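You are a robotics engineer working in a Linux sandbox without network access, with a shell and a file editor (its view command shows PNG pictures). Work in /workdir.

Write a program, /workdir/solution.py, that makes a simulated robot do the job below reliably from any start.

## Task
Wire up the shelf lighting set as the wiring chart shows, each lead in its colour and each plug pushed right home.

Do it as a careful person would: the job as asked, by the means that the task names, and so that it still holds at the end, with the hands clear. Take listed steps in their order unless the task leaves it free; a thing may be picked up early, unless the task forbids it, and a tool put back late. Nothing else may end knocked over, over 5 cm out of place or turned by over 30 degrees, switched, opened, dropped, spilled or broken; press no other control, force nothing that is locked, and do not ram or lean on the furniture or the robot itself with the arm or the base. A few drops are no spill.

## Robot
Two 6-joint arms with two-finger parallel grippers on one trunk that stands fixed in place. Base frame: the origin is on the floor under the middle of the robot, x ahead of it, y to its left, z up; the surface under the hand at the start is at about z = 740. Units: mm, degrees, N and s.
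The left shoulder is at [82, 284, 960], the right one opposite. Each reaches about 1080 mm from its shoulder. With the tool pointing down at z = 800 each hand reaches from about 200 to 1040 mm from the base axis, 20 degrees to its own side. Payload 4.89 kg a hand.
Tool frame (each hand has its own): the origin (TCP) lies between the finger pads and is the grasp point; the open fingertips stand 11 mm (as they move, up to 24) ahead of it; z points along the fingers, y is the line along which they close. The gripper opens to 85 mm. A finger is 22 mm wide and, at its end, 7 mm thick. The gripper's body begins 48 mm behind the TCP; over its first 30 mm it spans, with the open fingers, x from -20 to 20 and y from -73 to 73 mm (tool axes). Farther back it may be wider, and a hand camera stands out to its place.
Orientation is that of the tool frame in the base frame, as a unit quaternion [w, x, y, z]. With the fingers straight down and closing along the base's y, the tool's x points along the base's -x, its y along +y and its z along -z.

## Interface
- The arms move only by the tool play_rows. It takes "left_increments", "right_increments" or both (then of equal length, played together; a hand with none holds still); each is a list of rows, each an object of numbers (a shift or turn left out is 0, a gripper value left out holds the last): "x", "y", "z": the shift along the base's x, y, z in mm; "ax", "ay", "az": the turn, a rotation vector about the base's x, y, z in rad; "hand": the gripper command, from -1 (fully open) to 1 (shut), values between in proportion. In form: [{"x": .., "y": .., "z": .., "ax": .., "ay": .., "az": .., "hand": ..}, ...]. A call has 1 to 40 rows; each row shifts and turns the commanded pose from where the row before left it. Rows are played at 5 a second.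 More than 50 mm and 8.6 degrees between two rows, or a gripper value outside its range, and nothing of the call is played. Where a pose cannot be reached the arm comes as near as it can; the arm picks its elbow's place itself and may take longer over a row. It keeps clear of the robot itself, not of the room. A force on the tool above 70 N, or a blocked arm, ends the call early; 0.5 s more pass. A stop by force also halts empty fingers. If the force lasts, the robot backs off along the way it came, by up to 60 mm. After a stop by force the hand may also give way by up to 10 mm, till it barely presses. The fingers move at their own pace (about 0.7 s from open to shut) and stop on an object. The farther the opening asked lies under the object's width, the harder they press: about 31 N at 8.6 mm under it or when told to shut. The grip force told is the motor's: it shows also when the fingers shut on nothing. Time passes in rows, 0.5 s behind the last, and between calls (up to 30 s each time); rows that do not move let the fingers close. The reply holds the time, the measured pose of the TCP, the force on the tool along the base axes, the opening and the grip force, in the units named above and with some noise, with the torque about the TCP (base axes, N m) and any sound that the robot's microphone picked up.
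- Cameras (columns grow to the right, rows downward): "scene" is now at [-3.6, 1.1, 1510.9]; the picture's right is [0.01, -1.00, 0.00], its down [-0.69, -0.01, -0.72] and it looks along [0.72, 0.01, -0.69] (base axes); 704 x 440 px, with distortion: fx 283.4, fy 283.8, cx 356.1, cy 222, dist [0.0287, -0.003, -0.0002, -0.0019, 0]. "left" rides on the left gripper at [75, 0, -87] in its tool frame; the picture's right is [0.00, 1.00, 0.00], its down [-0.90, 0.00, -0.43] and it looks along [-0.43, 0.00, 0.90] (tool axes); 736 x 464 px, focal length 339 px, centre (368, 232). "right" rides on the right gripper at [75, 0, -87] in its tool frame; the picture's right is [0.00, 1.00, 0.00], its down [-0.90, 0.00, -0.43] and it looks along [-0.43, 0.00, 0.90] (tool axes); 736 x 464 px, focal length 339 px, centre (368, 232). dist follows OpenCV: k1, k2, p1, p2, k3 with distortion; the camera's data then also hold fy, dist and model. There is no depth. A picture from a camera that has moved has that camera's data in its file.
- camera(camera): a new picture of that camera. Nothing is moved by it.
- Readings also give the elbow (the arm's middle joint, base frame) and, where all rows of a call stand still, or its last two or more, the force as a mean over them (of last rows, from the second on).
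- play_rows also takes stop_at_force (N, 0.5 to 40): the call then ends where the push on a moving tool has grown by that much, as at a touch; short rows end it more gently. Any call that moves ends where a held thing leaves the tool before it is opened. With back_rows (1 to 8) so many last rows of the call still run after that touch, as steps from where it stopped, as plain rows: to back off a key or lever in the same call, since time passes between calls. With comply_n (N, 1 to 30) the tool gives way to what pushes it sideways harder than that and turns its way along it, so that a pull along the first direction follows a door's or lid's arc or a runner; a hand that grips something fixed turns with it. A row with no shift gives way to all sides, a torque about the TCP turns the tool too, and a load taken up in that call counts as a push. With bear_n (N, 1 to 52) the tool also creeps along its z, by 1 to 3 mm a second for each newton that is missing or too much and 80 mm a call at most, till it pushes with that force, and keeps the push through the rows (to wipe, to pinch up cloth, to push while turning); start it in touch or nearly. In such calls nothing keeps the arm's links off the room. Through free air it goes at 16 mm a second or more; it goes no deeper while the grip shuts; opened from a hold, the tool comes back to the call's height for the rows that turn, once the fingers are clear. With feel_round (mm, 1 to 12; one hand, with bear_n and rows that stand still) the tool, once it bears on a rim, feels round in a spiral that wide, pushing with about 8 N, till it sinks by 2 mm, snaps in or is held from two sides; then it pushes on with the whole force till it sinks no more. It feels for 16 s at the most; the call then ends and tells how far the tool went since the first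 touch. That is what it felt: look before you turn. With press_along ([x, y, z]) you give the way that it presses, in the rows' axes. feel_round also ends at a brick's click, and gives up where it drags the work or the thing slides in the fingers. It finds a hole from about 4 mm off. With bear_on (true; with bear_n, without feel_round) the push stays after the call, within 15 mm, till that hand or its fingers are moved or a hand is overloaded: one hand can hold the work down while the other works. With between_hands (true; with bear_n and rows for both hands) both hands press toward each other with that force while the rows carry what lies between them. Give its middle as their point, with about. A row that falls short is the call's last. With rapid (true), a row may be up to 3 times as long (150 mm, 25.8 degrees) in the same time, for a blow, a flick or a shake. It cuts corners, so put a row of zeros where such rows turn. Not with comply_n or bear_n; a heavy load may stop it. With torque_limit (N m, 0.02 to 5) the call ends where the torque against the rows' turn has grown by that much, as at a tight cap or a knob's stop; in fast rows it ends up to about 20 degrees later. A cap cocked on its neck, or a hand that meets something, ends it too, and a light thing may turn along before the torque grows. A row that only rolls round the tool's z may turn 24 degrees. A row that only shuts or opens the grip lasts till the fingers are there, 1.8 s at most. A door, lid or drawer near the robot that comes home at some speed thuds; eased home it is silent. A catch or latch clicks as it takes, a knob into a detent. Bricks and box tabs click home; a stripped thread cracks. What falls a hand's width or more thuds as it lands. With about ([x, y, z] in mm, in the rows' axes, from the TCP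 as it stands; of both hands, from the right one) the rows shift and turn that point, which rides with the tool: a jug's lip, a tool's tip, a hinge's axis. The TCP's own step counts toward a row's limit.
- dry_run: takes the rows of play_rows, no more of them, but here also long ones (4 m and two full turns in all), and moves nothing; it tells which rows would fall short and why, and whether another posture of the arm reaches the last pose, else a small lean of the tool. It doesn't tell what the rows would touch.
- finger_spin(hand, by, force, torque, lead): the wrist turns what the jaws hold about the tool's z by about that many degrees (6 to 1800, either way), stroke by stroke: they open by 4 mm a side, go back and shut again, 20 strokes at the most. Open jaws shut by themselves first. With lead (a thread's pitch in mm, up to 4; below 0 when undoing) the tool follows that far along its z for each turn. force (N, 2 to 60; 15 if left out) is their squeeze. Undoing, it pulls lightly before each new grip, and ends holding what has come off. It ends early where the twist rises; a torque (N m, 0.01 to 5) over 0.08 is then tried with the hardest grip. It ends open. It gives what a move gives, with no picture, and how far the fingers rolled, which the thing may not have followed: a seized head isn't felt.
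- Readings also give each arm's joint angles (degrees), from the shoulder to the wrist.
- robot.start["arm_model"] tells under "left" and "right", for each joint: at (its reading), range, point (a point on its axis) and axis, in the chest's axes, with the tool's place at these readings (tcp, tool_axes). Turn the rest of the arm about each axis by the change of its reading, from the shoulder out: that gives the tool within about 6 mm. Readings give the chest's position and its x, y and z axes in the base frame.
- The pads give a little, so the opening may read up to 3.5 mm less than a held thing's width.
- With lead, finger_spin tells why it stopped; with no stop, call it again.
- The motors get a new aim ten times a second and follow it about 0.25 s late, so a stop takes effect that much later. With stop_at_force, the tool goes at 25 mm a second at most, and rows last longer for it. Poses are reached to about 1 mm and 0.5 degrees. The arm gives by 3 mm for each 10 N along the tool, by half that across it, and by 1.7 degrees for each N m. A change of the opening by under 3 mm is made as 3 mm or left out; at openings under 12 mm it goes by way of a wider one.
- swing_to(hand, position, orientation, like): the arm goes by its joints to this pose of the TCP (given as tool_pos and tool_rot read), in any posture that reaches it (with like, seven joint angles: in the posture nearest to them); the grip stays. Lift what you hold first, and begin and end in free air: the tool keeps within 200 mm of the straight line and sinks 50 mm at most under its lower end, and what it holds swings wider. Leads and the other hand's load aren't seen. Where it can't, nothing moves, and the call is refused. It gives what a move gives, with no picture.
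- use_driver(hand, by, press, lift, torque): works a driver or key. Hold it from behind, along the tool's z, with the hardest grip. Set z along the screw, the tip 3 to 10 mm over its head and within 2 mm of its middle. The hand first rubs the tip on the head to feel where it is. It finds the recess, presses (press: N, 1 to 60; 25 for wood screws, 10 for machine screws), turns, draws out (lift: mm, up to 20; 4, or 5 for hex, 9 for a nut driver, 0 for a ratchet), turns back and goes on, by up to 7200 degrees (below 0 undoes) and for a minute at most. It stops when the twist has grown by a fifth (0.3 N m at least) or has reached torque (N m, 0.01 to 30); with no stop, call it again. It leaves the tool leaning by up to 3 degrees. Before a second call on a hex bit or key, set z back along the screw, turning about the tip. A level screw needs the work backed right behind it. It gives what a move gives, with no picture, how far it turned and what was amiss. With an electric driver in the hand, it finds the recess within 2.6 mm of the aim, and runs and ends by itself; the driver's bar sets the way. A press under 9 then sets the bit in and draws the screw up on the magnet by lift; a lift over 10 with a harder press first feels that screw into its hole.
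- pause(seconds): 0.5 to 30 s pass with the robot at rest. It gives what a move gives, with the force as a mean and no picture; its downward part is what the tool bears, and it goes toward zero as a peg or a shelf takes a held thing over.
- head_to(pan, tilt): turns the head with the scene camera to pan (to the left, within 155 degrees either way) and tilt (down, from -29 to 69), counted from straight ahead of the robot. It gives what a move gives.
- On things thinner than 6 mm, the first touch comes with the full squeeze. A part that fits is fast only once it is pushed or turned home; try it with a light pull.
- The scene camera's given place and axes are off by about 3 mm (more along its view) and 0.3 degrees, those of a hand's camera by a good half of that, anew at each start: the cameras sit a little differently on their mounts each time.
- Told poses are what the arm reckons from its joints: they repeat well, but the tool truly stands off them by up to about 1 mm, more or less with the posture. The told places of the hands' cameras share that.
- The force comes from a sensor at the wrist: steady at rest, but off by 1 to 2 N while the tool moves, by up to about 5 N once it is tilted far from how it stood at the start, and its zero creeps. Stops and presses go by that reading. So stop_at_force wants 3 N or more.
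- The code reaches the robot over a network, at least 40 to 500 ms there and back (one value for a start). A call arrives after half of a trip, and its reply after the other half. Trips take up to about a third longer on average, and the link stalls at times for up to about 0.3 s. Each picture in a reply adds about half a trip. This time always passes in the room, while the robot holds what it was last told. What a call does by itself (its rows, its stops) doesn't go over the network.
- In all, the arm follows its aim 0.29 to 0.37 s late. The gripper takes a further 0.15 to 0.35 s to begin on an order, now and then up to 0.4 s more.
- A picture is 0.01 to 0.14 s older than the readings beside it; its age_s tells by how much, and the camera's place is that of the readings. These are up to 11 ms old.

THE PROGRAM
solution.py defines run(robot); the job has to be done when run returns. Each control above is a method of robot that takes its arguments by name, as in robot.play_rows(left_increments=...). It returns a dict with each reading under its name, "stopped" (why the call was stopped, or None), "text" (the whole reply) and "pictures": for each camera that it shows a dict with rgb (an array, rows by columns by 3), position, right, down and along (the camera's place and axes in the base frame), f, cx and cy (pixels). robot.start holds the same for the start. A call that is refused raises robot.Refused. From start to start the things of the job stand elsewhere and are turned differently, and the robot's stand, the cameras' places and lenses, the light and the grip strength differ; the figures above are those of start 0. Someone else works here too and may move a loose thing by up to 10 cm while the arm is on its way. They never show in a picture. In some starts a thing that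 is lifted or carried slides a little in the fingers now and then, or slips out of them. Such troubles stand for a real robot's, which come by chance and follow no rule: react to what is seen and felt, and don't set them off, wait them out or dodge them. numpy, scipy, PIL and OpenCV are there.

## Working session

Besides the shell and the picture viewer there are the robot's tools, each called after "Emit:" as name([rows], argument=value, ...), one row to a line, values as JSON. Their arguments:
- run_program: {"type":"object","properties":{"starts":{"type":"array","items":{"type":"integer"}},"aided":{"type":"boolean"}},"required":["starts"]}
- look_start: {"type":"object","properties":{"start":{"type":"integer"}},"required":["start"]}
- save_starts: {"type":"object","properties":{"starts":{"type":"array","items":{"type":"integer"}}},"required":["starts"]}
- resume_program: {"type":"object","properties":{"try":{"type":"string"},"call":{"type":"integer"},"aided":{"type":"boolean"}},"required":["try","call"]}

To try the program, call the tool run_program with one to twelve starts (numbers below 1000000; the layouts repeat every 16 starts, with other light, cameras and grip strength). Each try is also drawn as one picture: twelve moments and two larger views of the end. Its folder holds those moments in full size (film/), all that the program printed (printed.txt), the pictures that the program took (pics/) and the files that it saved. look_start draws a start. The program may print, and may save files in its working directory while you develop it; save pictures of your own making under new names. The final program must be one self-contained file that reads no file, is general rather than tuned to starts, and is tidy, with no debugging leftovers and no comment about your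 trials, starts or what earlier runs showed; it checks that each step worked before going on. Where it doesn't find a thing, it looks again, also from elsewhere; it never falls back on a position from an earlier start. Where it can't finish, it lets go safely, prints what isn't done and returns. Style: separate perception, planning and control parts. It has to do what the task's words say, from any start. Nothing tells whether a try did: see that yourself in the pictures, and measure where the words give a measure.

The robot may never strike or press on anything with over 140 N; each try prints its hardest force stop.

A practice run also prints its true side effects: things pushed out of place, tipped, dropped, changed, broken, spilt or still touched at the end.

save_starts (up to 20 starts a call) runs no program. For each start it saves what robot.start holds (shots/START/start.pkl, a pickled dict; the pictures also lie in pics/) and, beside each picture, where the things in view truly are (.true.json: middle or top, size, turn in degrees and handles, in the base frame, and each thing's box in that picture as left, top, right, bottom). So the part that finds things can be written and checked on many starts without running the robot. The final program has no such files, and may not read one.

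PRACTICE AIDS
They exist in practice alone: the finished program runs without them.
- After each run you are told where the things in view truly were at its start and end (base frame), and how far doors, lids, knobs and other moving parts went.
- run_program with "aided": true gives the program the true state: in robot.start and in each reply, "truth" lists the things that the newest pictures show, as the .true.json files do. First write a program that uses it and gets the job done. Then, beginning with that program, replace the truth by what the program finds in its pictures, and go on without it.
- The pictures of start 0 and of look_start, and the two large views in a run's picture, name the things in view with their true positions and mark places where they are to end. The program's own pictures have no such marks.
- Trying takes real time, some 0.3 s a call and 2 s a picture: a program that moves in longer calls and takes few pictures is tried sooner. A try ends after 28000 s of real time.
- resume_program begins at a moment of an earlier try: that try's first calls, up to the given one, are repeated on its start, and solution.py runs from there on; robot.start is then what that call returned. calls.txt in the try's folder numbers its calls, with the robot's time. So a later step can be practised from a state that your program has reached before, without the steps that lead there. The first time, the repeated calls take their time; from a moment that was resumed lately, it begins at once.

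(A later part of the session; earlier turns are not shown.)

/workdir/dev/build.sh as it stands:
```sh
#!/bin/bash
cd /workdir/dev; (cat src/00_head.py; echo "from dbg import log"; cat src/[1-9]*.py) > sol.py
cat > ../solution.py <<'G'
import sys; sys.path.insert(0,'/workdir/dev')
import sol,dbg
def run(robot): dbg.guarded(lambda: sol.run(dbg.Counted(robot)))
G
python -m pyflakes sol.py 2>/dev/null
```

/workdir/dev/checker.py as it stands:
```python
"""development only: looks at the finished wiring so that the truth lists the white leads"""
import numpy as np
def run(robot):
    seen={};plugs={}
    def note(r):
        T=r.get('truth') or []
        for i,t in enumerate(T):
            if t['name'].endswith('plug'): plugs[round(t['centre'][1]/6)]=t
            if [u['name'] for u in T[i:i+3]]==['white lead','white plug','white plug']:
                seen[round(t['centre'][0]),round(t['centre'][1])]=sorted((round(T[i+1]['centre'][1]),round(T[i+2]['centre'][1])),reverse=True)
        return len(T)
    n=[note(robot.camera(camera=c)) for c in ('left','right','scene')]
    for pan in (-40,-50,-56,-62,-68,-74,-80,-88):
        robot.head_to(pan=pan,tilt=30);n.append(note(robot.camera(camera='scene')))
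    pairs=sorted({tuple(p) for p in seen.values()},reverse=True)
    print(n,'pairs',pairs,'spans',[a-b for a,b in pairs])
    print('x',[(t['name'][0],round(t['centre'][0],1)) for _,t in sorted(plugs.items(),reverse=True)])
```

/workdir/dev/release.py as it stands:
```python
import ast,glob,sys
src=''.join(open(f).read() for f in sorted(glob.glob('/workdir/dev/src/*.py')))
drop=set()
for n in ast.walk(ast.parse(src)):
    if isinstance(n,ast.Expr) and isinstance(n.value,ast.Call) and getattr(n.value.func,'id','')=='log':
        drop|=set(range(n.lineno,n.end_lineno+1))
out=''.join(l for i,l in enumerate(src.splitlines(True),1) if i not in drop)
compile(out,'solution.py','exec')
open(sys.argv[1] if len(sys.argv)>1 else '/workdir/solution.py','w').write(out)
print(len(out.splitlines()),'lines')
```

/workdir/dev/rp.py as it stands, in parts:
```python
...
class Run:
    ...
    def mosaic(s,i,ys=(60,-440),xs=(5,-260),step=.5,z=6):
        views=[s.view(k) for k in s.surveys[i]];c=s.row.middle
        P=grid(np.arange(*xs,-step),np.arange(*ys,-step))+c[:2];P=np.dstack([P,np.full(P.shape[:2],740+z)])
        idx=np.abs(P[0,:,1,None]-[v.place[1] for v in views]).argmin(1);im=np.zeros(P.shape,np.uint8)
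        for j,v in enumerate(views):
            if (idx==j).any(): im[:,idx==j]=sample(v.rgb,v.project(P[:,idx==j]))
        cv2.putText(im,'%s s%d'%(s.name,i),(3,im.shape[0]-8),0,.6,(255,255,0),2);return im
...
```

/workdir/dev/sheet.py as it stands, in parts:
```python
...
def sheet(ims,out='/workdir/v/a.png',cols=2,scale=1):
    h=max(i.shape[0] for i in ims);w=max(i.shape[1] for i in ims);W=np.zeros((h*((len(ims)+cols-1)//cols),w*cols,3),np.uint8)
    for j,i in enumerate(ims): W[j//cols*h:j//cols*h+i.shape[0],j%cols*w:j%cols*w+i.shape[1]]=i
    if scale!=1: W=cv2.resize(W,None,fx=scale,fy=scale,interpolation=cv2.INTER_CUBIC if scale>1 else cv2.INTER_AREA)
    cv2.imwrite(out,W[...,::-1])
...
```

Emit:
run_program(starts=[311,312,313,314,316,317,318,319])

```text
start 311: the program ran to its end; ended at 1531 s after 847 calls; force stops 0; side effects: none; picture: runs/035_start311/film.png
truly, at the start (base frame, mm): red lead middle [662.0, 21.0, 743.0]; red plug middle [646.0, 282.0, 746.0], turned 3.0 degrees; red plug middle [678.0, -240.0, 746.0], turned -177.0 degrees; yellow lead middle [730.0, 89.0, 743.0]; yellow plug middle [717.0, 352.0, 746.0], turned 3.0 degrees; yellow plug middle [744.0, -174.0, 746.0], turned -177.0 degrees; blue lead middle [814.0, -65.0, 743.0]; blue plug middle [799.0, 197.0, 746.0], turned 4.0 degrees; blue plug middle [850.0, -325.0, 746.0], turned -172.0 degrees; white lead middle [642.0, -103.0, 743.0]; white plug middle [644.0, 158.0, 746.0], turned 0.0 degrees; white plug middle [639.0, -364.0, 746.0], turned 180.0 degrees; white lead middle [728.0, -217.0, 743.0]; white plug middle [722.0, 44.0, 746.0], turned 2.0 degrees; white plug middle [736.0, -478.0, 746.0], turned -178.0 degrees; white lead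 middle [795.0, -74.0, 743.0]
truly, at the end (base frame, mm): red lead middle [757.0, 192.0, 750.0]; red plug middle [881.0, 325.0, 764.0], turned -90.0 degrees; red plug middle [881.0, 55.0, 764.0], turned -90.0 degrees; yellow lead middle [758.0, 143.0, 750.0]; yellow plug middle [883.0, 235.0, 764.0], turned -90.0 degrees; yellow plug middle [883.0, 20.0, 764.0], turned -90.0 degrees; blue lead middle [761.0, 104.0, 749.0]; blue plug middle [883.0, 145.0, 764.0], turned -90.0 degrees; blue plug middle [883.0, -15.0, 764.0], turned -90.0 degrees; white lead middle [770.0, -211.0, 752.0]; white plug middle [881.0, -50.0, 764.0], turned -90.0 degrees; white plug middle [881.0, -378.0, 764.0], turned -90.0 degrees; white lead middle [771.0, -288.0, 750.0]; white plug middle [881.0, -120.0, 764.0], turned -90.0 degrees; white plug middle [881.0, -452.0, 764.0], turned -90.0 degrees; white lead middle [798.0, -91.0, 750.0]
Trying anew with the blue plug for DIM: the fingers met something beside the plug.
Trying anew with the yellow plug for SENSE: the fingers didn't shut on the plug alone.
Trying anew with the yellow plug for SENSE: the plug has slid in the fingers.
Done: white lead from channel 1 to LIGHT C.
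Done: white lead from channel 2 to LIGHT A.
Done: white lead from channel 3 to LIGHT D.
Done: white lead from channel 4 to LIGHT B.
Done: red lead from POWER to DRIVER.
Done: yellow lead from SENSE to SENSOR.
Done: blue lead from DIM to DIMMER.

start 312: the program ran to its end; ended at 1445 s after 887 calls; force stops 0; side effects: none; picture: runs/035_start312/film.png
truly, at the start (base frame, mm): red lead middle [773.0, 192.0, 743.0]; red plug middle [767.0, 451.0, 746.0], turned -1.0 degrees; red plug middle [782.0, -68.0, 746.0], turned -179.0 degrees; yellow lead middle [747.0, 85.0, 743.0]; yellow plug middle [754.0, 348.0, 746.0], turned -3.0 degrees; yellow plug middle [751.0, -178.0, 746.0], turned 180.0 degrees; blue lead middle [760.0, 109.0, 744.0]; blue plug middle [810.0, 360.0, 746.0], turned -12.0 degrees; blue plug middle [681.0, -134.0, 746.0], turned 168.0 degrees; white lead middle [653.0, 14.0, 743.0]; white plug middle [640.0, 275.0, 746.0], turned 3.0 degrees; white plug middle [667.0, -247.0, 746.0], turned -177.0 degrees; white lead middle [723.0, -51.0, 743.0]; white plug middle [712.0, 205.0, 746.0], turned -11.0 degrees; white plug middle [722.0, -310.0, 746.0], turned -176.0 degrees; white lead middle [766.0, -92.0, 743.0]
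truly, at the end (base frame, mm): red lead middle [759.0, 299.0, 749.0]; red plug middle [881.0, 425.0, 764.0], turned -90.0 degrees; red plug middle [881.0, 155.0, 764.0], turned -90.0 degrees; yellow lead middle [754.0, 233.0, 750.0]; yellow plug middle [883.0, 335.0, 764.0], turned -90.0 degrees; yellow plug middle [883.0, 120.0, 764.0], turned -90.0 degrees; blue lead middle [751.0, 166.0, 749.0]; blue plug middle [883.0, 245.0, 764.0], turned -90.0 degrees; blue plug middle [883.0, 85.0, 764.0], turned -90.0 degrees; white lead middle [769.0, -118.0, 751.0]; white plug middle [881.0, 50.0, 764.0], turned -90.0 degrees; white plug middle [881.0, -278.0, 764.0], turned -90.0 degrees; white lead middle [762.0, -10.0, 750.0]; white plug middle [881.0, 15.0, 764.0], turned -90.0 degrees; white plug middle [881.0, -130.0, 764.0], turned -90.0 degrees; white lead middle [816.0, -142.0, 749.0]
Trying anew with the blue plug for DIM: the plug isn't where it was seen.
Trying anew with the blue plug for DIM: there is no room for the fingers.
Trying anew with the yellow plug for SENSE: the fingers didn't shut on the plug alone.
Done: white lead from channel 1 to LIGHT C.
Done: white lead from channel 2 to LIGHT A.
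Done: white lead from channel 3 to LIGHT D.
Done: white lead from channel 4 to LIGHT B.
Done: red lead from POWER to DRIVER.
Done: yellow lead from SENSE to SENSOR.
Done: blue lead from DIM to DIMMER.

start 313: the program ran to its end; ended at 1501 s after 802 calls; force stops 0; side effects: none; picture: runs/035_start313/film.png
truly, at the start (base frame, mm): red lead middle [709.0, 219.0, 743.0]; red plug middle [733.0, 479.0, 746.0], turned -5.0 degrees; red plug middle [684.0, -41.0, 746.0], turned 175.0 degrees; yellow lead middle [784.0, 101.0, 744.0]; yellow plug middle [720.0, 355.0, 750.0], turned 18.0 degrees; yellow plug middle [825.0, -159.0, 746.0], turned -176.0 degrees; blue lead middle [783.0, 52.0, 743.0]; blue plug middle [779.0, 310.0, 746.0], turned 18.0 degrees; blue plug middle [788.0, -208.0, 746.0], turned -179.0 degrees; white lead middle [643.0, 12.0, 743.0]; white plug middle [655.0, 273.0, 746.0], turned -3.0 degrees; white plug middle [631.0, -249.0, 746.0], turned 177.0 degrees; white lead middle [712.0, -82.0, 743.0]; white plug middle [718.0, 179.0, 748.0], turned -3.0 degrees; white plug middle [710.0, -343.0, 746.0], turned 179.0 degrees; white lead middle [838.0, 14.0, 743.0]
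truly, at the end (base frame, mm): red lead middle [758.0, 294.0, 749.0]; red plug middle [881.0, 425.0, 764.0], turned -90.0 degrees; red plug middle [881.0, 155.0, 763.0], turned -90.0 degrees; yellow lead middle [772.0, 274.0, 753.0]; yellow plug middle [883.0, 335.0, 764.0], turned -90.0 degrees; yellow plug middle [883.0, 120.0, 764.0], turned -83.0 degrees; blue lead middle [774.0, 225.0, 751.0]; blue plug middle [883.0, 245.0, 764.0], turned -90.0 degrees; blue plug middle [883.0, 85.0, 764.0], turned -98.0 degrees; white lead middle [769.0, -114.0, 750.0]; white plug middle [881.0, 50.0, 764.0], turned -90.0 degrees; white plug middle [881.0, -278.0, 764.0], turned -90.0 degrees; white lead middle [750.0, -64.0, 748.0]; white plug middle [881.0, 15.0, 764.0], turned -90.0 degrees; white plug middle [881.0, -130.0, 764.0], turned -90.0 degrees; white lead middle [798.0, -154.0, 748.0]
Done: white lead from channel 1 to LIGHT C.
Done: white lead from channel 2 to LIGHT A.
Done: white lead from channel 3 to LIGHT D.
Done: white lead from channel 4 to LIGHT B.
Done: red lead from POWER to DRIVER.
Done: yellow lead from SENSE to SENSOR.
Done: blue lead from DIM to DIMMER.

start 314: the program ran to its end; ended at 1514 s after 835 calls; force stops 0; side effects: none; picture: runs/035_start314/film.png
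truly, at the start (base frame, mm): red lead middle [638.0, 56.0, 743.0]; red plug middle [653.0, 317.0, 746.0], turned -4.0 degrees; red plug middle [624.0, -205.0, 746.0], turned 177.0 degrees; yellow lead middle [696.0, -31.0, 743.0]; yellow plug middle [744.0, 221.0, 746.0], turned -8.0 degrees; yellow plug middle [691.0, -290.0, 746.0], turned 172.0 degrees; blue lead middle [826.0, -77.0, 743.0]; blue plug middle [838.0, 184.0, 746.0], turned -4.0 degrees; blue plug middle [804.0, -337.0, 746.0], turned 179.0 degrees; white lead middle [647.0, -88.0, 743.0]; white plug middle [676.0, 172.0, 746.0], turned -9.0 degrees; white plug middle [629.0, -348.0, 746.0], turned 174.0 degrees; white lead middle [727.0, -26.0, 743.0]; white plug middle [701.0, 234.0, 746.0], turned 6.0 degrees; white plug middle [755.0, -286.0, 749.0], turned -173.0 degrees; white lead middle [753.0, -199.0, 743.0]
truly, at the end (base frame, mm): red lead middle [758.0, 194.0, 750.0]; red plug middle [881.0, 325.0, 764.0], turned -90.0 degrees; red plug middle [881.0, 55.0, 764.0], turned -90.0 degrees; yellow lead middle [756.0, 145.0, 750.0]; yellow plug middle [883.0, 235.0, 764.0], turned -90.0 degrees; yellow plug middle [884.0, 20.0, 764.0], turned -90.0 degrees; blue lead middle [764.0, 111.0, 751.0]; blue plug middle [883.0, 145.0, 764.0], turned -90.0 degrees; blue plug middle [884.0, -15.0, 764.0], turned 86.0 degrees; white lead middle [771.0, -212.0, 751.0]; white plug middle [881.0, -50.0, 764.0], turned -90.0 degrees; white plug middle [881.0, -378.0, 764.0], turned -90.0 degrees; white lead middle [778.0, -87.0, 754.0]; white plug middle [881.0, -85.0, 764.0], turned -90.0 degrees; white plug middle [881.0, -230.0, 764.0], turned -90.0 degrees; white lead middle [782.0, -265.0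, 748.0]
Trying anew with the yellow plug for SENSE: the plug has slid in the fingers.
The plug in channel 2 has come out.
Done: white lead from channel 1 to LIGHT C.
Done: white lead from channel 2 to LIGHT A.
Done: white lead from channel 3 to LIGHT D.
Done: white lead from channel 4 to LIGHT B.
Done: red lead from POWER to DRIVER.
Done: yellow lead from SENSE to SENSOR.
Done: blue lead from DIM to DIMMER.

start 316: the program ran to its end; ended at 1265 s after 775 calls; force stops 0; side effects: none; picture: runs/035_start316/film.png
truly, at the start (base frame, mm): red lead middle [687.0, 126.0, 743.0]; red plug middle [700.0, 386.0, 746.0], turned -4.0 degrees; red plug middle [668.0, -133.0, 746.0], turned 180.0 degrees; yellow lead middle [815.0, 33.0, 743.0]; yellow plug middle [842.0, 295.0, 746.0], turned -5.0 degrees; yellow plug middle [788.0, -229.0, 746.0], turned 174.0 degrees; blue lead middle [869.0, 103.0, 743.0]; blue plug middle [856.0, 366.0, 746.0], turned 3.0 degrees; blue plug middle [883.0, -160.0, 746.0], turned -177.0 degrees; white lead middle [630.0, -27.0, 743.0]; white plug middle [624.0, 235.0, 746.0], turned 1.0 degrees; white plug middle [635.0, -288.0, 746.0], turned -179.0 degrees; white lead middle [669.0, 56.0, 743.0]; white plug middle [658.0, 315.0, 746.0], turned 3.0 degrees; white plug middle [681.0, -200.0, 746.0], turned 170.0 degrees; white lead middle [751.0, -86.0, 743.0]
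truly, at the end (base frame, mm): red lead middle [759.0, 294.0, 750.0]; red plug middle [881.0, 425.0, 764.0], turned -90.0 degrees; red plug middle [881.0, 155.0, 764.0], turned -90.0 degrees; yellow lead middle [772.0, 273.0, 747.0]; yellow plug middle [883.0, 335.0, 764.0], turned -90.0 degrees; yellow plug middle [883.0, 120.0, 764.0], turned -90.0 degrees; blue lead middle [779.0, 224.0, 760.0]; blue plug middle [883.0, 245.0, 764.0], turned -90.0 degrees; blue plug middle [884.0, 85.0, 764.0], turned 90.0 degrees; white lead middle [769.0, -122.0, 750.0]; white plug middle [881.0, 50.0, 764.0], turned -90.0 degrees; white plug middle [881.0, -278.0, 764.0], turned -90.0 degrees; white lead middle [770.0, 2.0, 749.0]; white plug middle [881.0, 15.0, 764.0], turned -90.0 degrees; white plug middle [881.0, -130.0, 764.0], turned -90.0 degrees; white lead middle [786.0, -163.0, 748.0]
Done: white lead from channel 1 to LIGHT C.
Done: white lead from channel 2 to LIGHT A.
Done: white lead from channel 3 to LIGHT D.
Done: white lead from channel 4 to LIGHT B.
Done: red lead from POWER to DRIVER.
Done: yellow lead from SENSE to SENSOR.
Done: blue lead from DIM to DIMMER.

start 317: the program ran to its end; ended at 1337 s after 797 calls; force stops 0; side effects: none; picture: runs/035_start317/film.png
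truly, at the start (base frame, mm): red lead middle [671.0, 409.0, 743.0]; red plug middle [658.0, 670.0, 746.0], turned 3.0 degrees; red plug middle [684.0, 148.0, 746.0], turned -177.0 degrees; yellow lead middle [825.0, 411.0, 743.0]; yellow plug middle [768.0, 666.0, 746.0], turned 9.0 degrees; yellow plug middle [887.0, 157.0, 747.0], turned -177.0 degrees; blue lead middle [872.0, 236.0, 743.0]; blue plug middle [863.0, 500.0, 746.0], turned 2.0 degrees; blue plug middle [882.0, -26.0, 746.0], turned -177.0 degrees; white lead middle [656.0, 219.0, 743.0]; white plug middle [643.0, 480.0, 746.0], turned 3.0 degrees; white plug middle [669.0, -42.0, 746.0], turned -177.0 degrees; white lead middle [815.0, 270.0, 743.0]; white plug middle [821.0, 531.0, 746.0], turned 1.0 degrees; white plug middle [811.0, 9.0, 746.0], turned 179.0 degrees; white lead middle [771.0, 153.0, 743.0]
truly, at the end (base frame, mm): red lead middle [758.0, 492.0, 750.0]; red plug middle [881.0, 625.0, 764.0], turned -90.0 degrees; red plug middle [881.0, 355.0, 764.0], turned -90.0 degrees; yellow lead middle [759.0, 450.0, 750.0]; yellow plug middle [883.0, 535.0, 764.0], turned -90.0 degrees; yellow plug middle [883.0, 320.0, 764.0], turned -90.0 degrees; blue lead middle [778.0, 427.0, 756.0]; blue plug middle [883.0, 445.0, 764.0], turned -90.0 degrees; blue plug middle [883.0, 285.0, 764.0], turned 90.0 degrees; white lead middle [769.0, 81.0, 755.0]; white plug middle [881.0, 250.0, 764.0], turned -90.0 degrees; white plug middle [881.0, -78.0, 764.0], turned -90.0 degrees; white lead middle [763.0, 90.0, 750.0]; white plug middle [881.0, 145.0, 764.0], turned -90.0 degrees; white plug middle [881.0, -4.0, 764.0], turned -90.0 degrees; white lead middle [775.0, 30.0, 753.0]
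Done: white lead from channel 1 to LIGHT C.
Done: white lead from channel 2 to LIGHT A.
Done: white lead from channel 3 to LIGHT D.
Done: white lead from channel 4 to LIGHT B.
Done: red lead from POWER to DRIVER.
Done: yellow lead from SENSE to SENSOR.
Done: blue lead from DIM to DIMMER.

start 318: the program ran to its end; ended at 1389 s after 789 calls; force stops 0; side effects: none; picture: runs/035_start318/film.png
truly, at the start (base frame, mm): red lead middle [664.0, 207.0, 743.0]; red plug middle [666.0, 468.0, 746.0], turned 0.0 degrees; red plug middle [663.0, -55.0, 746.0], turned 180.0 degrees; yellow lead middle [792.0, 128.0, 743.0]; yellow plug middle [843.0, 385.0, 746.0], turned -8.0 degrees; yellow plug middle [740.0, -130.0, 746.0], turned 168.0 degrees; blue lead middle [813.0, 73.0, 743.0]; blue plug middle [794.0, 331.0, 746.0], turned -4.0 degrees; blue plug middle [877.0, -178.0, 746.0], turned -177.0 degrees; white lead middle [640.0, -46.0, 743.0]; white plug middle [648.0, 215.0, 746.0], turned -2.0 degrees; white plug middle [631.0, -308.0, 746.0], turned 178.0 degrees; white lead middle [752.0, 53.0, 743.0]; white plug middle [761.0, 314.0, 746.0], turned -1.0 degrees; white plug middle [744.0, -208.0, 746.0], turned 178.0 degrees; white lead middle [760.0, -13.0, 744.0]
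truly, at the end (base frame, mm): red lead middle [758.0, 295.0, 750.0]; red plug middle [881.0, 425.0, 764.0], turned -90.0 degrees; red plug middle [881.0, 155.0, 764.0], turned -90.0 degrees; yellow lead middle [765.0, 258.0, 750.0]; yellow plug middle [883.0, 335.0, 764.0], turned -90.0 degrees; yellow plug middle [883.0, 120.0, 764.0], turned -90.0 degrees; blue lead middle [759.0, 206.0, 752.0]; blue plug middle [883.0, 245.0, 764.0], turned -90.0 degrees; blue plug middle [883.0, 85.0, 764.0], turned -21.0 degrees; white lead middle [754.0, -26.0, 749.0]; white plug middle [881.0, 15.0, 764.0], turned -90.0 degrees; white plug middle [881.0, -130.0, 764.0], turned -90.0 degrees; white lead middle [786.0, -84.0, 752.0]; white plug middle [881.0, 50.0, 764.0], turned -90.0 degrees; white plug middle [881.0, -278.0, 764.0], turned -90.0 degrees; white lead middle [772.0, -181.0, 749.0]
Done: white lead from channel 1 to LIGHT C.
Done: white lead from channel 2 to LIGHT A.
Done: white lead from channel 3 to LIGHT D.
Done: white lead from channel 4 to LIGHT B.
Done: red lead from POWER to DRIVER.
Done: yellow lead from SENSE to SENSOR.
Done: blue lead from DIM to DIMMER.

start 319: the program ran to its end; ended at 1576 s after 831 calls; force stops 0; side effects: none; picture: runs/035_start319/film.png
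truly, at the start (base frame, mm): red lead middle [681.0, 43.0, 743.0]; red plug middle [676.0, 305.0, 746.0], turned 1.0 degrees; red plug middle [686.0, -218.0, 746.0], turned -179.0 degrees; yellow lead middle [786.0, 116.0, 743.0]; yellow plug middle [835.0, 375.0, 746.0], turned -11.0 degrees; yellow plug middle [738.0, -143.0, 746.0], turned 169.0 degrees; blue lead middle [792.0, -7.0, 743.0]; blue plug middle [853.0, 249.0, 746.0], turned -13.0 degrees; blue plug middle [732.0, -263.0, 746.0], turned 164.0 degrees; white lead middle [646.0, -122.0, 743.0]; white plug middle [628.0, 139.0, 746.0], turned 4.0 degrees; white plug middle [665.0, -382.0, 746.0], turned -176.0 degrees; white lead middle [711.0, -122.0, 743.0]; white plug middle [700.0, 139.0, 746.0], turned 3.0 degrees; white plug middle [723.0, -384.0, 746.0], turned -174.0 degrees; white lead middle [872.0, -253.0, 743.0]
truly, at the end (base frame, mm): red lead middle [758.0, 197.0, 751.0]; red plug middle [881.0, 325.0, 764.0], turned -90.0 degrees; red plug middle [881.0, 55.0, 764.0], turned -90.0 degrees; yellow lead middle [759.0, 149.0, 749.0]; yellow plug middle [883.0, 235.0, 764.0], turned -90.0 degrees; yellow plug middle [884.0, 20.0, 764.0], turned -90.0 degrees; blue lead middle [759.0, 104.0, 753.0]; blue plug middle [883.0, 145.0, 764.0], turned -90.0 degrees; blue plug middle [883.0, -15.0, 764.0], turned 90.0 degrees; white lead middle [773.0, -202.0, 750.0]; white plug middle [881.0, -50.0, 764.0], turned -90.0 degrees; white plug middle [881.0, -378.0, 764.0], turned -90.0 degrees; white lead middle [786.0, -87.0, 749.0]; white plug middle [881.0, -85.0, 764.0], turned -91.0 degrees; white plug middle [881.0, -230.0, 764.0], turned -90.0 degrees; white lead middle [816.0,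 -298.0, 748.0]
Trying anew with the yellow plug for SENSOR: the plug has slid in the fingers.
Done: white lead from channel 1 to LIGHT C.
Done: white lead from channel 2 to LIGHT A.
Done: white lead from channel 3 to LIGHT D.
Done: white lead from channel 4 to LIGHT B.
Done: red lead from POWER to DRIVER.
Done: yellow lead from SENSE to SENSOR.
Done: blue lead from DIM to DIMMER.
```

```bash
cd /workdir/dev; cp checker.py ../solution.py
```

```text
(no output)
```

Emit:
resume_program(try="035_start319", call=831, aided=true)

```text
start 319: the program ran to its end; ended at 1592 s after 19 calls; force stops 0; side effects: none; picture: runs/036_start319/film.png
truly, at the start (base frame, mm): red lead middle [681.0, 43.0, 743.0]; red plug middle [676.0, 305.0, 746.0], turned 1.0 degrees; red plug middle [686.0, -218.0, 746.0], turned -179.0 degrees; yellow lead middle [786.0, 116.0, 743.0]; yellow plug middle [835.0, 375.0, 746.0], turned -11.0 degrees; yellow plug middle [738.0, -143.0, 746.0], turned 169.0 degrees; blue lead middle [792.0, -7.0, 743.0]; blue plug middle [853.0, 249.0, 746.0], turned -13.0 degrees; blue plug middle [732.0, -263.0, 746.0], turned 164.0 degrees; white lead middle [646.0, -122.0, 743.0]; white plug middle [628.0, 139.0, 746.0], turned 4.0 degrees; white plug middle [665.0, -382.0, 746.0], turned -176.0 degrees; white lead middle [711.0, -122.0, 743.0]; white plug middle [700.0, 139.0, 746.0], turned 3.0 degrees; white plug middle [723.0, -384.0, 746.0], turned -174.0 degrees; white lead middle [872.0, -253.0, 743.0]
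truly, at the end (base frame, mm): red lead middle [758.0, 197.0, 751.0]; red plug middle [881.0, 55.0, 764.0], turned -90.0 degrees; yellow lead middle [759.0, 149.0, 749.0]; blue lead middle [759.0, 104.0, 753.0]; blue plug middle [883.0, 145.0, 764.0], turned -90.0 degrees; white lead middle [773.0, -202.0, 750.0]; white plug middle [881.0, -50.0, 764.0], turned -90.0 degrees; white plug middle [881.0, -378.0, 764.0], turned -90.0 degrees; white lead middle [786.0, -87.0, 749.0]; white plug middle [881.0, -85.0, 764.0], turned -91.0 degrees; white lead middle [816.0, -298.0, 748.0]; white plug middle [881.0, -120.0, 764.0], turned -91.0 degrees; white plug middle [881.0, -452.0, 764.0], turned -90.0 degrees; white lead middle [783.0, -173.0, 750.0]
[16, 16, 16, 16, 16, 16, 16, 16, 14, 14, 14] pairs [(-50, -378), (-85, -230), (-120, -452)] spans [328, 145, 332]
x [('r', 881.0), ('y', 883.0), ('b', 883.0), ('r', 881.0), ('y', 884.0), ('b', 883.0), ('w', 881.0), ('w', 881.0), ('w', 881.0), ('w', 881.0), ('w', 881.0), ('w', 881.0), ('w', 881.0), ('w', 881.0)]
```

Emit:
resume_program(try="035_start318", call=789, aided=true)

```text
start 318: the program ran to its end; ended at 1400 s after 19 calls; force stops 0; side effects: none; picture: runs/037_start318/film.png
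truly, at the start (base frame, mm): red lead middle [664.0, 207.0, 743.0]; red plug middle [666.0, 468.0, 746.0], turned 0.0 degrees; red plug middle [663.0, -55.0, 746.0], turned 180.0 degrees; yellow lead middle [792.0, 128.0, 743.0]; yellow plug middle [843.0, 385.0, 746.0], turned -8.0 degrees; yellow plug middle [740.0, -130.0, 746.0], turned 168.0 degrees; blue lead middle [813.0, 73.0, 743.0]; blue plug middle [794.0, 331.0, 746.0], turned -4.0 degrees; blue plug middle [877.0, -178.0, 746.0], turned -177.0 degrees; white lead middle [640.0, -46.0, 743.0]; white plug middle [648.0, 215.0, 746.0], turned -2.0 degrees; white plug middle [631.0, -308.0, 746.0], turned 178.0 degrees; white lead middle [752.0, 53.0, 743.0]; white plug middle [761.0, 314.0, 746.0], turned -1.0 degrees; white plug middle [744.0, -208.0, 746.0], turned 178.0 degrees; white lead middle [760.0, -13.0, 744.0]
truly, at the end (base frame, mm): red lead middle [758.0, 295.0, 750.0]; red plug middle [881.0, 425.0, 764.0], turned -90.0 degrees; red plug middle [881.0, 155.0, 764.0], turned -90.0 degrees; yellow lead middle [765.0, 258.0, 750.0]; yellow plug middle [883.0, 120.0, 764.0], turned -90.0 degrees; blue lead middle [759.0, 206.0, 752.0]; blue plug middle [883.0, 85.0, 764.0], turned -21.0 degrees; white lead middle [754.0, -26.0, 749.0]; white plug middle [881.0, -130.0, 764.0], turned -90.0 degrees; white lead middle [786.0, -84.0, 752.0]; white plug middle [881.0, 50.0, 764.0], turned -90.0 degrees; white lead middle [772.0, -181.0, 749.0]; white lead middle [802.0, -88.0, 748.0]; white plug middle [881.0, -55.0, 764.0], turned -90.0 degrees; white plug middle [881.0, -204.0, 764.0], turned -90.0 degrees
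[16, 16, 16, 16, 16, 16, 16, 16, 16, 16, 15] pairs [(50, -278), (15, -130), (-20, -352), (-55, -204)] spans [328, 145, 332, 149]
x [('r', 881.0), ('y', 883.0), ('b', 883.0), ('r', 881.0), ('y', 883.0), ('b', 883.0), ('w', 881.0), ('w', 881.0), ('w', 881.0), ('w', 881.0), ('w', 881.0), ('w', 881.0), ('w', 881.0), ('w', 881.0)]
```

Emit:
resume_program(try="035_start317", call=797, aided=true)

```text
start 317: the program ran to its end; ended at 1348 s after 19 calls; force stops 0; side effects: none; picture: runs/038_start317/film.png
truly, at the start (base frame, mm): red lead middle [671.0, 409.0, 743.0]; red plug middle [658.0, 670.0, 746.0], turned 3.0 degrees; red plug middle [684.0, 148.0, 746.0], turned -177.0 degrees; yellow lead middle [825.0, 411.0, 743.0]; yellow plug middle [768.0, 666.0, 746.0], turned 9.0 degrees; yellow plug middle [887.0, 157.0, 747.0], turned -177.0 degrees; blue lead middle [872.0, 236.0, 743.0]; blue plug middle [863.0, 500.0, 746.0], turned 2.0 degrees; blue plug middle [882.0, -26.0, 746.0], turned -177.0 degrees; white lead middle [656.0, 219.0, 743.0]; white plug middle [643.0, 480.0, 746.0], turned 3.0 degrees; white plug middle [669.0, -42.0, 746.0], turned -177.0 degrees; white lead middle [815.0, 270.0, 743.0]; white plug middle [821.0, 531.0, 746.0], turned 1.0 degrees; white plug middle [811.0, 9.0, 746.0], turned 179.0 degrees; white lead middle [771.0, 153.0, 743.0]
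truly, at the end (base frame, mm): red lead middle [758.0, 492.0, 750.0]; red plug middle [881.0, 625.0, 764.0], turned -90.0 degrees; yellow lead middle [759.0, 450.0, 750.0]; yellow plug middle [883.0, 535.0, 764.0], turned -90.0 degrees; blue lead middle [778.0, 427.0, 756.0]; blue plug middle [883.0, 445.0, 764.0], turned -90.0 degrees; white lead middle [769.0, 81.0, 755.0]; white plug middle [881.0, -78.0, 764.0], turned -90.0 degrees; white lead middle [763.0, 90.0, 750.0]; white plug middle [881.0, 145.0, 764.0], turned -90.0 degrees; white lead middle [775.0, 30.0, 753.0]; white plug middle [881.0, 180.0, 764.0], turned -90.0 degrees; white lead middle [804.0, 90.0, 754.0]; white plug middle [881.0, 70.0, 764.0], turned -90.0 degrees
[16, 16, 16, 16, 16, 16, 15, 14, 14, 14, 14] pairs [(250, -78), (180, -152), (145, -4)] spans [328, 332, 149]
x [('r', 881.0), ('y', 883.0), ('b', 883.0), ('r', 881.0), ('y', 883.0), ('b', 883.0), ('w', 881.0), ('w', 881.0), ('w', 881.0), ('w', 881.0), ('w', 881.0), ('w', 881.0), ('w', 881.0)]
```

Emit:
resume_program(try="035_start316", call=775, aided=true)

```text
start 316: the program ran to its end; ended at 1276 s after 19 calls; force stops 0; side effects: none; picture: runs/039_start316/film.png
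truly, at the start (base frame, mm): red lead middle [687.0, 126.0, 743.0]; red plug middle [700.0, 386.0, 746.0], turned -4.0 degrees; red plug middle [668.0, -133.0, 746.0], turned 180.0 degrees; yellow lead middle [815.0, 33.0, 743.0]; yellow plug middle [842.0, 295.0, 746.0], turned -5.0 degrees; yellow plug middle [788.0, -229.0, 746.0], turned 174.0 degrees; blue lead middle [869.0, 103.0, 743.0]; blue plug middle [856.0, 366.0, 746.0], turned 3.0 degrees; blue plug middle [883.0, -160.0, 746.0], turned -177.0 degrees; white lead middle [630.0, -27.0, 743.0]; white plug middle [624.0, 235.0, 746.0], turned 1.0 degrees; white plug middle [635.0, -288.0, 746.0], turned -179.0 degrees; white lead middle [669.0, 56.0, 743.0]; white plug middle [658.0, 315.0, 746.0], turned 3.0 degrees; white plug middle [681.0, -200.0, 746.0], turned 170.0 degrees; white lead middle [751.0, -86.0, 743.0]
truly, at the end (base frame, mm): red lead middle [759.0, 294.0, 750.0]; red plug middle [881.0, 425.0, 764.0], turned -90.0 degrees; yellow lead middle [772.0, 273.0, 747.0]; blue lead middle [779.0, 224.0, 760.0]; blue plug middle [884.0, 85.0, 764.0], turned 90.0 degrees; white lead middle [769.0, -122.0, 750.0]; white plug middle [881.0, 50.0, 764.0], turned -90.0 degrees; white lead middle [770.0, 2.0, 749.0]; white plug middle [881.0, -130.0, 764.0], turned -90.0 degrees; white lead middle [786.0, -163.0, 748.0]; white lead middle [767.0, -76.0, 749.0]; white plug middle [881.0, -55.0, 764.0], turned -90.0 degrees; white plug middle [881.0, -204.0, 764.0], turned -90.0 degrees
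[16, 16, 16, 16, 16, 16, 15, 15, 15, 13, 13] pairs [(50, -278), (15, -130), (-20, -352), (-55, -204)] spans [328, 145, 332, 149]
x [('r', 881.0), ('y', 883.0), ('b', 883.0), ('r', 881.0), ('y', 883.0), ('b', 884.0), ('w', 881.0), ('w', 881.0), ('w', 881.0), ('w', 881.0), ('w', 881.0), ('w', 881.0), ('w', 881.0), ('w', 881.0)]
```

Emit:
resume_program(try="035_start314", call=835, aided=true)

```text
start 314: the program ran to its end; ended at 1528 s after 19 calls; force stops 0; side effects: none; picture: runs/040_start314/film.png
truly, at the start (base frame, mm): red lead middle [638.0, 56.0, 743.0]; red plug middle [653.0, 317.0, 746.0], turned -4.0 degrees; red plug middle [624.0, -205.0, 746.0], turned 177.0 degrees; yellow lead middle [696.0, -31.0, 743.0]; yellow plug middle [744.0, 221.0, 746.0], turned -8.0 degrees; yellow plug middle [691.0, -290.0, 746.0], turned 172.0 degrees; blue lead middle [826.0, -77.0, 743.0]; blue plug middle [838.0, 184.0, 746.0], turned -4.0 degrees; blue plug middle [804.0, -337.0, 746.0], turned 179.0 degrees; white lead middle [647.0, -88.0, 743.0]; white plug middle [676.0, 172.0, 746.0], turned -9.0 degrees; white plug middle [629.0, -348.0, 746.0], turned 174.0 degrees; white lead middle [727.0, -26.0, 743.0]; white plug middle [701.0, 234.0, 746.0], turned 6.0 degrees; white plug middle [755.0, -286.0, 749.0], turned -173.0 degrees; white lead middle [753.0, -199.0, 743.0]
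truly, at the end (base frame, mm): red lead middle [758.0, 194.0, 750.0]; red plug middle [881.0, 55.0, 764.0], turned -90.0 degrees; yellow lead middle [756.0, 145.0, 750.0]; yellow plug middle [883.0, 235.0, 764.0], turned -90.0 degrees; blue lead middle [764.0, 111.0, 751.0]; blue plug middle [883.0, 145.0, 764.0], turned -90.0 degrees; white lead middle [771.0, -212.0, 751.0]; white plug middle [881.0, -50.0, 764.0], turned -90.0 degrees; white plug middle [881.0, -378.0, 764.0], turned -90.0 degrees; white lead middle [778.0, -87.0, 754.0]; white plug middle [881.0, -85.0, 764.0], turned -90.0 degrees; white lead middle [782.0, -265.0, 748.0]; white plug middle [881.0, -120.0, 764.0], turned -90.0 degrees; white plug middle [881.0, -452.0, 764.0], turned -90.0 degrees; white lead middle [802.0, -155.0, 752.0]; white plug middle [881.0, -155.0, 764.0], turned -90.0 degrees
[16, 16, 16, 16, 16, 16, 16, 16, 16, 16, 16] pairs [(-50, -378), (-85, -230), (-120, -452)] spans [328, 145, 332]
x [('r', 881.0), ('y', 883.0), ('b', 883.0), ('r', 881.0), ('y', 884.0), ('b', 884.0), ('w', 881.0), ('w', 881.0), ('w', 881.0), ('w', 881.0), ('w', 881.0), ('w', 881.0), ('w', 881.0)]
```

Emit:
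resume_program(try="035_start313", call=802, aided=true)

```text
start 313: the program ran to its end; ended at 1516 s after 19 calls; force stops 0; side effects: none; picture: runs/041_start313/film.png
truly, at the start (base frame, mm): red lead middle [709.0, 219.0, 743.0]; red plug middle [733.0, 479.0, 746.0], turned -5.0 degrees; red plug middle [684.0, -41.0, 746.0], turned 175.0 degrees; yellow lead middle [784.0, 101.0, 744.0]; yellow plug middle [720.0, 355.0, 750.0], turned 18.0 degrees; yellow plug middle [825.0, -159.0, 746.0], turned -176.0 degrees; blue lead middle [783.0, 52.0, 743.0]; blue plug middle [779.0, 310.0, 746.0], turned 18.0 degrees; blue plug middle [788.0, -208.0, 746.0], turned -179.0 degrees; white lead middle [643.0, 12.0, 743.0]; white plug middle [655.0, 273.0, 746.0], turned -3.0 degrees; white plug middle [631.0, -249.0, 746.0], turned 177.0 degrees; white lead middle [712.0, -82.0, 743.0]; white plug middle [718.0, 179.0, 748.0], turned -3.0 degrees; white plug middle [710.0, -343.0, 746.0], turned 179.0 degrees; white lead middle [838.0, 14.0, 743.0]
truly, at the end (base frame, mm): red lead middle [758.0, 294.0, 749.0]; red plug middle [881.0, 425.0, 764.0], turned -90.0 degrees; red plug middle [881.0, 155.0, 763.0], turned -90.0 degrees; yellow lead middle [772.0, 274.0, 753.0]; yellow plug middle [883.0, 120.0, 764.0], turned -83.0 degrees; blue lead middle [774.0, 225.0, 751.0]; blue plug middle [883.0, 85.0, 764.0], turned -98.0 degrees; white lead middle [769.0, -114.0, 750.0]; white plug middle [881.0, 50.0, 764.0], turned -90.0 degrees; white lead middle [750.0, -64.0, 748.0]; white plug middle [881.0, -130.0, 764.0], turned -90.0 degrees; white lead middle [798.0, -154.0, 748.0]; white lead middle [834.0, -102.0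, 753.0]; white plug middle [881.0, -55.0, 764.0], turned -90.0 degrees; white plug middle [881.0, -204.0, 764.0], turned -90.0 degrees
[16, 16, 16, 16, 16, 16, 16, 16, 16, 15, 15] pairs [(50, -278), (15, -130), (-20, -352), (-55, -204)] spans [328, 145, 332, 149]
x [('r', 881.0), ('y', 883.0), ('b', 883.0), ('r', 881.0), ('y', 883.0), ('b', 883.0), ('w', 881.0), ('w', 881.0), ('w', 881.0), ('w', 881.0), ('w', 881.0), ('w', 881.0), ('w', 881.0), ('w', 881.0)]
```

Emit:
resume_program(try="035_start312", call=887, aided=true)

```text
start 312: the program ran to its end; ended at 1456 s after 19 calls; force stops 0; side effects: none; picture: runs/042_start312/film.png
truly, at the start (base frame, mm): red lead middle [773.0, 192.0, 743.0]; red plug middle [767.0, 451.0, 746.0], turned -1.0 degrees; red plug middle [782.0, -68.0, 746.0], turned -179.0 degrees; yellow lead middle [747.0, 85.0, 743.0]; yellow plug middle [754.0, 348.0, 746.0], turned -3.0 degrees; yellow plug middle [751.0, -178.0, 746.0], turned 180.0 degrees; blue lead middle [760.0, 109.0, 744.0]; blue plug middle [810.0, 360.0, 746.0], turned -12.0 degrees; blue plug middle [681.0, -134.0, 746.0], turned 168.0 degrees; white lead middle [653.0, 14.0, 743.0]; white plug middle [640.0, 275.0, 746.0], turned 3.0 degrees; white plug middle [667.0, -247.0, 746.0], turned -177.0 degrees; white lead middle [723.0, -51.0, 743.0]; white plug middle [712.0, 205.0, 746.0], turned -11.0 degrees; white plug middle [722.0, -310.0, 746.0], turned -176.0 degrees; white lead middle [766.0, -92.0, 743.0]
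truly, at the end (base frame, mm): red lead middle [759.0, 299.0, 749.0]; red plug middle [881.0, 425.0, 764.0], turned -90.0 degrees; red plug middle [881.0, 155.0, 764.0], turned -90.0 degrees; yellow lead middle [754.0, 233.0, 750.0]; yellow plug middle [883.0, 120.0, 764.0], turned -90.0 degrees; blue lead middle [751.0, 166.0, 749.0]; blue plug middle [883.0, 85.0, 764.0], turned -90.0 degrees; white lead middle [769.0, -118.0, 751.0]; white plug middle [881.0, 50.0, 764.0], turned -90.0 degrees; white lead middle [762.0, -10.0, 750.0]; white plug middle [881.0, -130.0, 764.0], turned -90.0 degrees; white lead middle [816.0, -142.0, 749.0]; white lead middle [806.0, -77.0, 752.0]; white plug middle [881.0, -55.0, 764.0], turned -89.0 degrees; white plug middle [881.0, -204.0, 764.0], turned -90.0 degrees
[16, 16, 16, 16, 16, 16, 16, 16, 16, 15, 15] pairs [(50, -278), (15, -130), (-20, -352), (-55, -204)] spans [328, 145, 332, 149]
x [('r', 881.0), ('y', 883.0), ('b', 883.0), ('r', 881.0), ('y', 883.0), ('b', 883.0), ('w', 881.0), ('w', 881.0), ('w', 881.0), ('w', 881.0), ('w', 881.0), ('w', 881.0), ('w', 881.0), ('w', 881.0)]
```

Emit:
resume_program(try="035_start311", call=847, aided=true)

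```text
start 311: the program ran to its end; ended at 1545 s after 19 calls; force stops 0; side effects: none; picture: runs/043_start311/film.png
truly, at the start (base frame, mm): red lead middle [662.0, 21.0, 743.0]; red plug middle [646.0, 282.0, 746.0], turned 3.0 degrees; red plug middle [678.0, -240.0, 746.0], turned -177.0 degrees; yellow lead middle [730.0, 89.0, 743.0]; yellow plug middle [717.0, 352.0, 746.0], turned 3.0 degrees; yellow plug middle [744.0, -174.0, 746.0], turned -177.0 degrees; blue lead middle [814.0, -65.0, 743.0]; blue plug middle [799.0, 197.0, 746.0], turned 4.0 degrees; blue plug middle [850.0, -325.0, 746.0], turned -172.0 degrees; white lead middle [642.0, -103.0, 743.0]; white plug middle [644.0, 158.0, 746.0], turned 0.0 degrees; white plug middle [639.0, -364.0, 746.0], turned 180.0 degrees; white lead middle [728.0, -217.0, 743.0]; white plug middle [722.0, 44.0, 746.0], turned 2.0 degrees; white plug middle [736.0, -478.0, 746.0], turned -178.0 degrees; white lead middle [795.0, -74.0, 743.0]
truly, at the end (base frame, mm): red lead middle [757.0, 192.0, 750.0]; red plug middle [881.0, 55.0, 764.0], turned -90.0 degrees; yellow lead middle [758.0, 143.0, 750.0]; blue lead middle [761.0, 104.0, 749.0]; blue plug middle [883.0, 145.0, 764.0], turned -90.0 degrees; white lead middle [770.0, -211.0, 752.0]; white plug middle [881.0, -50.0, 764.0], turned -90.0 degrees; white plug middle [881.0, -378.0, 764.0], turned -90.0 degrees; white lead middle [771.0, -288.0, 750.0]; white plug middle [881.0, -120.0, 764.0], turned -90.0 degrees; white plug middle [881.0, -452.0, 764.0], turned -90.0 degrees; white lead middle [798.0, -91.0, 750.0]; white plug middle [881.0, -85.0, 764.0], turned -90.0 degrees; white plug middle [881.0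, -230.0, 764.0], turned -90.0 degrees; white lead middle [779.0, -180.0, 749.0]; white plug middle [881.0, -155.0, 764.0], turned -90.0 degrees
[16, 16, 16, 16, 16, 16, 16, 16, 16, 16, 16] pairs [(-50, -378), (-85, -230), (-120, -452)] spans [328, 145, 332]
x [('r', 881.0), ('y', 883.0), ('b', 883.0), ('r', 881.0), ('y', 883.0), ('b', 883.0), ('w', 881.0), ('w', 881.0), ('w', 881.0), ('w', 881.0), ('w', 881.0), ('w', 881.0), ('w', 881.0)]
```

Emit:
resume_program(try="032_start315", call=816, aided=true)

```text
start 315: the program ran to its end; ended at 1689 s after 19 calls; force stops 0; side effects: none; picture: runs/044_start315/film.png
truly, at the start (base frame, mm): red lead middle [665.0, 126.0, 743.0]; red plug middle [667.0, 387.0, 746.0], turned 0.0 degrees; red plug middle [664.0, -135.0, 746.0], turned 180.0 degrees; yellow lead middle [847.0, 61.0, 743.0]; yellow plug middle [845.0, 325.0, 746.0], turned 1.0 degrees; yellow plug middle [849.0, -202.0, 746.0], turned 180.0 degrees; blue lead middle [752.0, 143.0, 743.0]; blue plug middle [729.0, 405.0, 746.0], turned 9.0 degrees; blue plug middle [791.0, -115.0, 746.0], turned -174.0 degrees; white lead middle [706.0, 36.0, 743.0]; white plug middle [653.0, 291.0, 747.0], turned 12.0 degrees; white plug middle [746.0, -220.0, 746.0], turned -174.0 degrees; white lead middle [706.0, -93.0, 744.0]; white plug middle [699.0, 166.0, 746.0], turned 7.0 degrees; white plug middle [712.0, -352.0, 746.0], turned -173.0 degrees; white lead middle [768.0, -88.0, 743.0]
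truly, at the end (base frame, mm): red lead middle [758.0, 293.0, 751.0]; red plug middle [881.0, 425.0, 764.0], turned -90.0 degrees; red plug middle [881.0, 155.0, 764.0], turned -90.0 degrees; yellow lead middle [760.0, 254.0, 748.0]; yellow plug middle [883.0, 120.0, 764.0], turned -90.0 degrees; blue lead middle [756.0, 196.0, 751.0]; blue plug middle [883.0, 85.0, 764.0], turned -30.0 degrees; white lead middle [793.0, -82.0, 749.0]; white plug middle [881.0, 50.0, 764.0], turned -90.0 degrees; white lead middle [794.0, -132.0, 753.0]; white plug middle [881.0, -130.0, 764.0], turned -90.0 degrees; white lead middle [799.0, -106.0, 752.0]; white plug middle [881.0, -55.0, 764.0], turned -90.0 degrees; white plug middle [881.0, -204.0, 764.0], turned -90.0 degrees; white lead middle [805.0, -205.0, 748.0]
[16, 16, 16, 16, 16, 16, 16, 16, 16, 16, 15] pairs [(50, -278), (15, -130), (-55, -204)] spans [328, 145, 149]
x [('r', 881.0), ('y', 883.0), ('b', 883.0), ('r', 881.0), ('y', 883.0), ('b', 883.0), ('w', 881.0), ('w', 881.0), ('w', 881.0), ('w', 881.0), ('w', 881.0), ('w', 881.0), ('w', 881.0)]
```

Emit:
resume_program(try="032_start310", call=775, aided=true)

```text
start 310: the program ran to its end; ended at 1243 s after 19 calls; force stops 0; side effects: none; picture: runs/045_start310/film.png
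truly, at the start (base frame, mm): red lead middle [682.0, 58.0, 743.0]; red plug middle [691.0, 319.0, 746.0], turned -2.0 degrees; red plug middle [672.0, -203.0, 746.0], turned 178.0 degrees; yellow lead middle [772.0, 97.0, 743.0]; yellow plug middle [809.0, 358.0, 746.0], turned -12.0 degrees; yellow plug middle [739.0, -165.0, 746.0], turned 173.0 degrees; blue lead middle [792.0, -29.0, 743.0]; blue plug middle [799.0, 234.0, 746.0], turned 3.0 degrees; blue plug middle [784.0, -292.0, 746.0], turned 178.0 degrees; white lead middle [651.0, -108.0, 743.0]; white plug middle [655.0, 153.0, 746.0], turned -1.0 degrees; white plug middle [647.0, -369.0, 746.0], turned 179.0 degrees; white lead middle [716.0, -105.0, 743.0]; white plug middle [715.0, 156.0, 746.0], turned 0.0 degrees; white plug middle [716.0, -366.0, 746.0], turned -180.0 degrees; white lead middle [768.0, -165.0, 743.0]
truly, at the end (base frame, mm): red lead middle [758.0, 192.0, 750.0]; red plug middle [881.0, 56.0, 764.0], turned -91.0 degrees; yellow lead middle [762.0, 154.0, 749.0]; blue lead middle [765.0, 101.0, 751.0]; white lead middle [769.0, -217.0, 751.0]; white plug middle [881.0, -50.0, 764.0], turned -90.0 degrees; white plug middle [881.0, -378.0, 764.0], turned -90.0 degrees; white lead middle [773.0, -105.0, 750.0]; white plug middle [881.0, -85.0, 764.0], turned -90.0 degrees; white lead middle [787.0, -187.0, 750.0]; white plug middle [881.0, -155.0, 764.0], turned -90.0 degrees; white lead middle [796.0, -255.0, 748.0]; white plug middle [881.0, -120.0, 764.0], turned -90.0 degrees; white plug middle [881.0, -452.0, 764.0], turned -90.0 degrees
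[16, 16, 16, 16, 16, 16, 16, 16, 16, 15, 14] pairs [(-50, -378), (-85, -230), (-120, -452), (-155, -304)] spans [328, 145, 332, 149]
x [('r', 881.0), ('y', 883.0), ('b', 883.0), ('r', 881.0), ('y', 883.0), ('b', 884.0), ('w', 881.0), ('w', 881.0), ('w', 881.0), ('w', 881.0), ('w', 881.0), ('w', 881.0), ('w', 881.0), ('w', 881.0)]
```

```bash
cd /workdir/dev; ./build.sh; python release.py; cmp ../solution.py rel_v3.py && echo same; python - <<'E'
from rp import *
ims=[]
for run in ('035_311','035_314','032_315','035_317'):
    r=Run(run)
    ims.append(r.mosaic(len(r.surveys)-1,step=.62,ys=(60,-430),xs=(12,-250),z=24))
sheet(ims,cols=2)
E
```

```text
2227 lines
same
```

View /workdir/v/a.png

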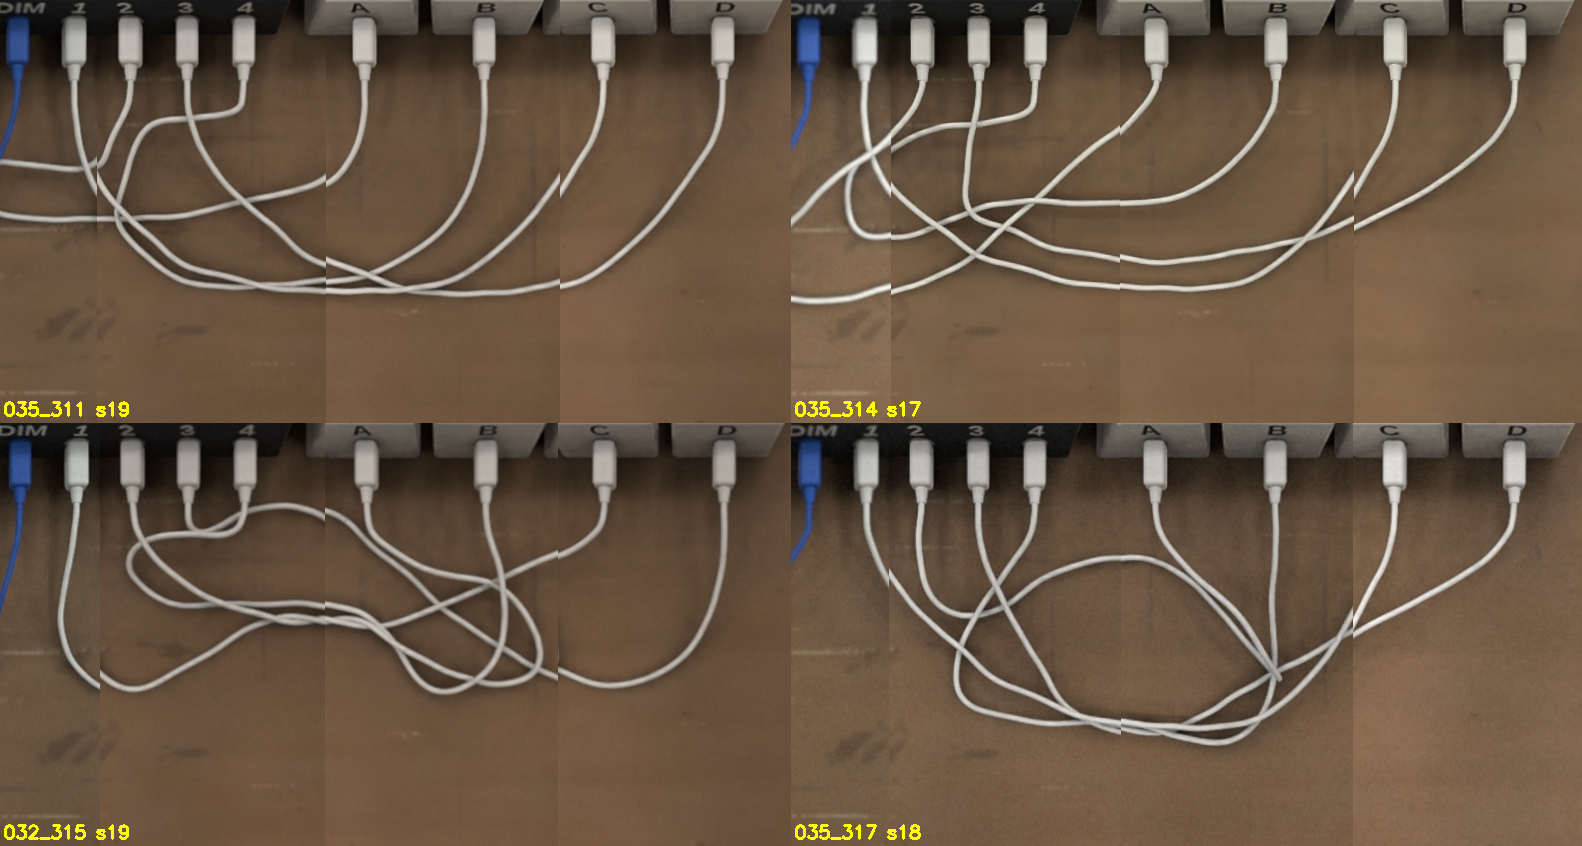

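```bash
cd /workdir/dev; cp checker.py ../solution.py
```

```text
(no output)
```

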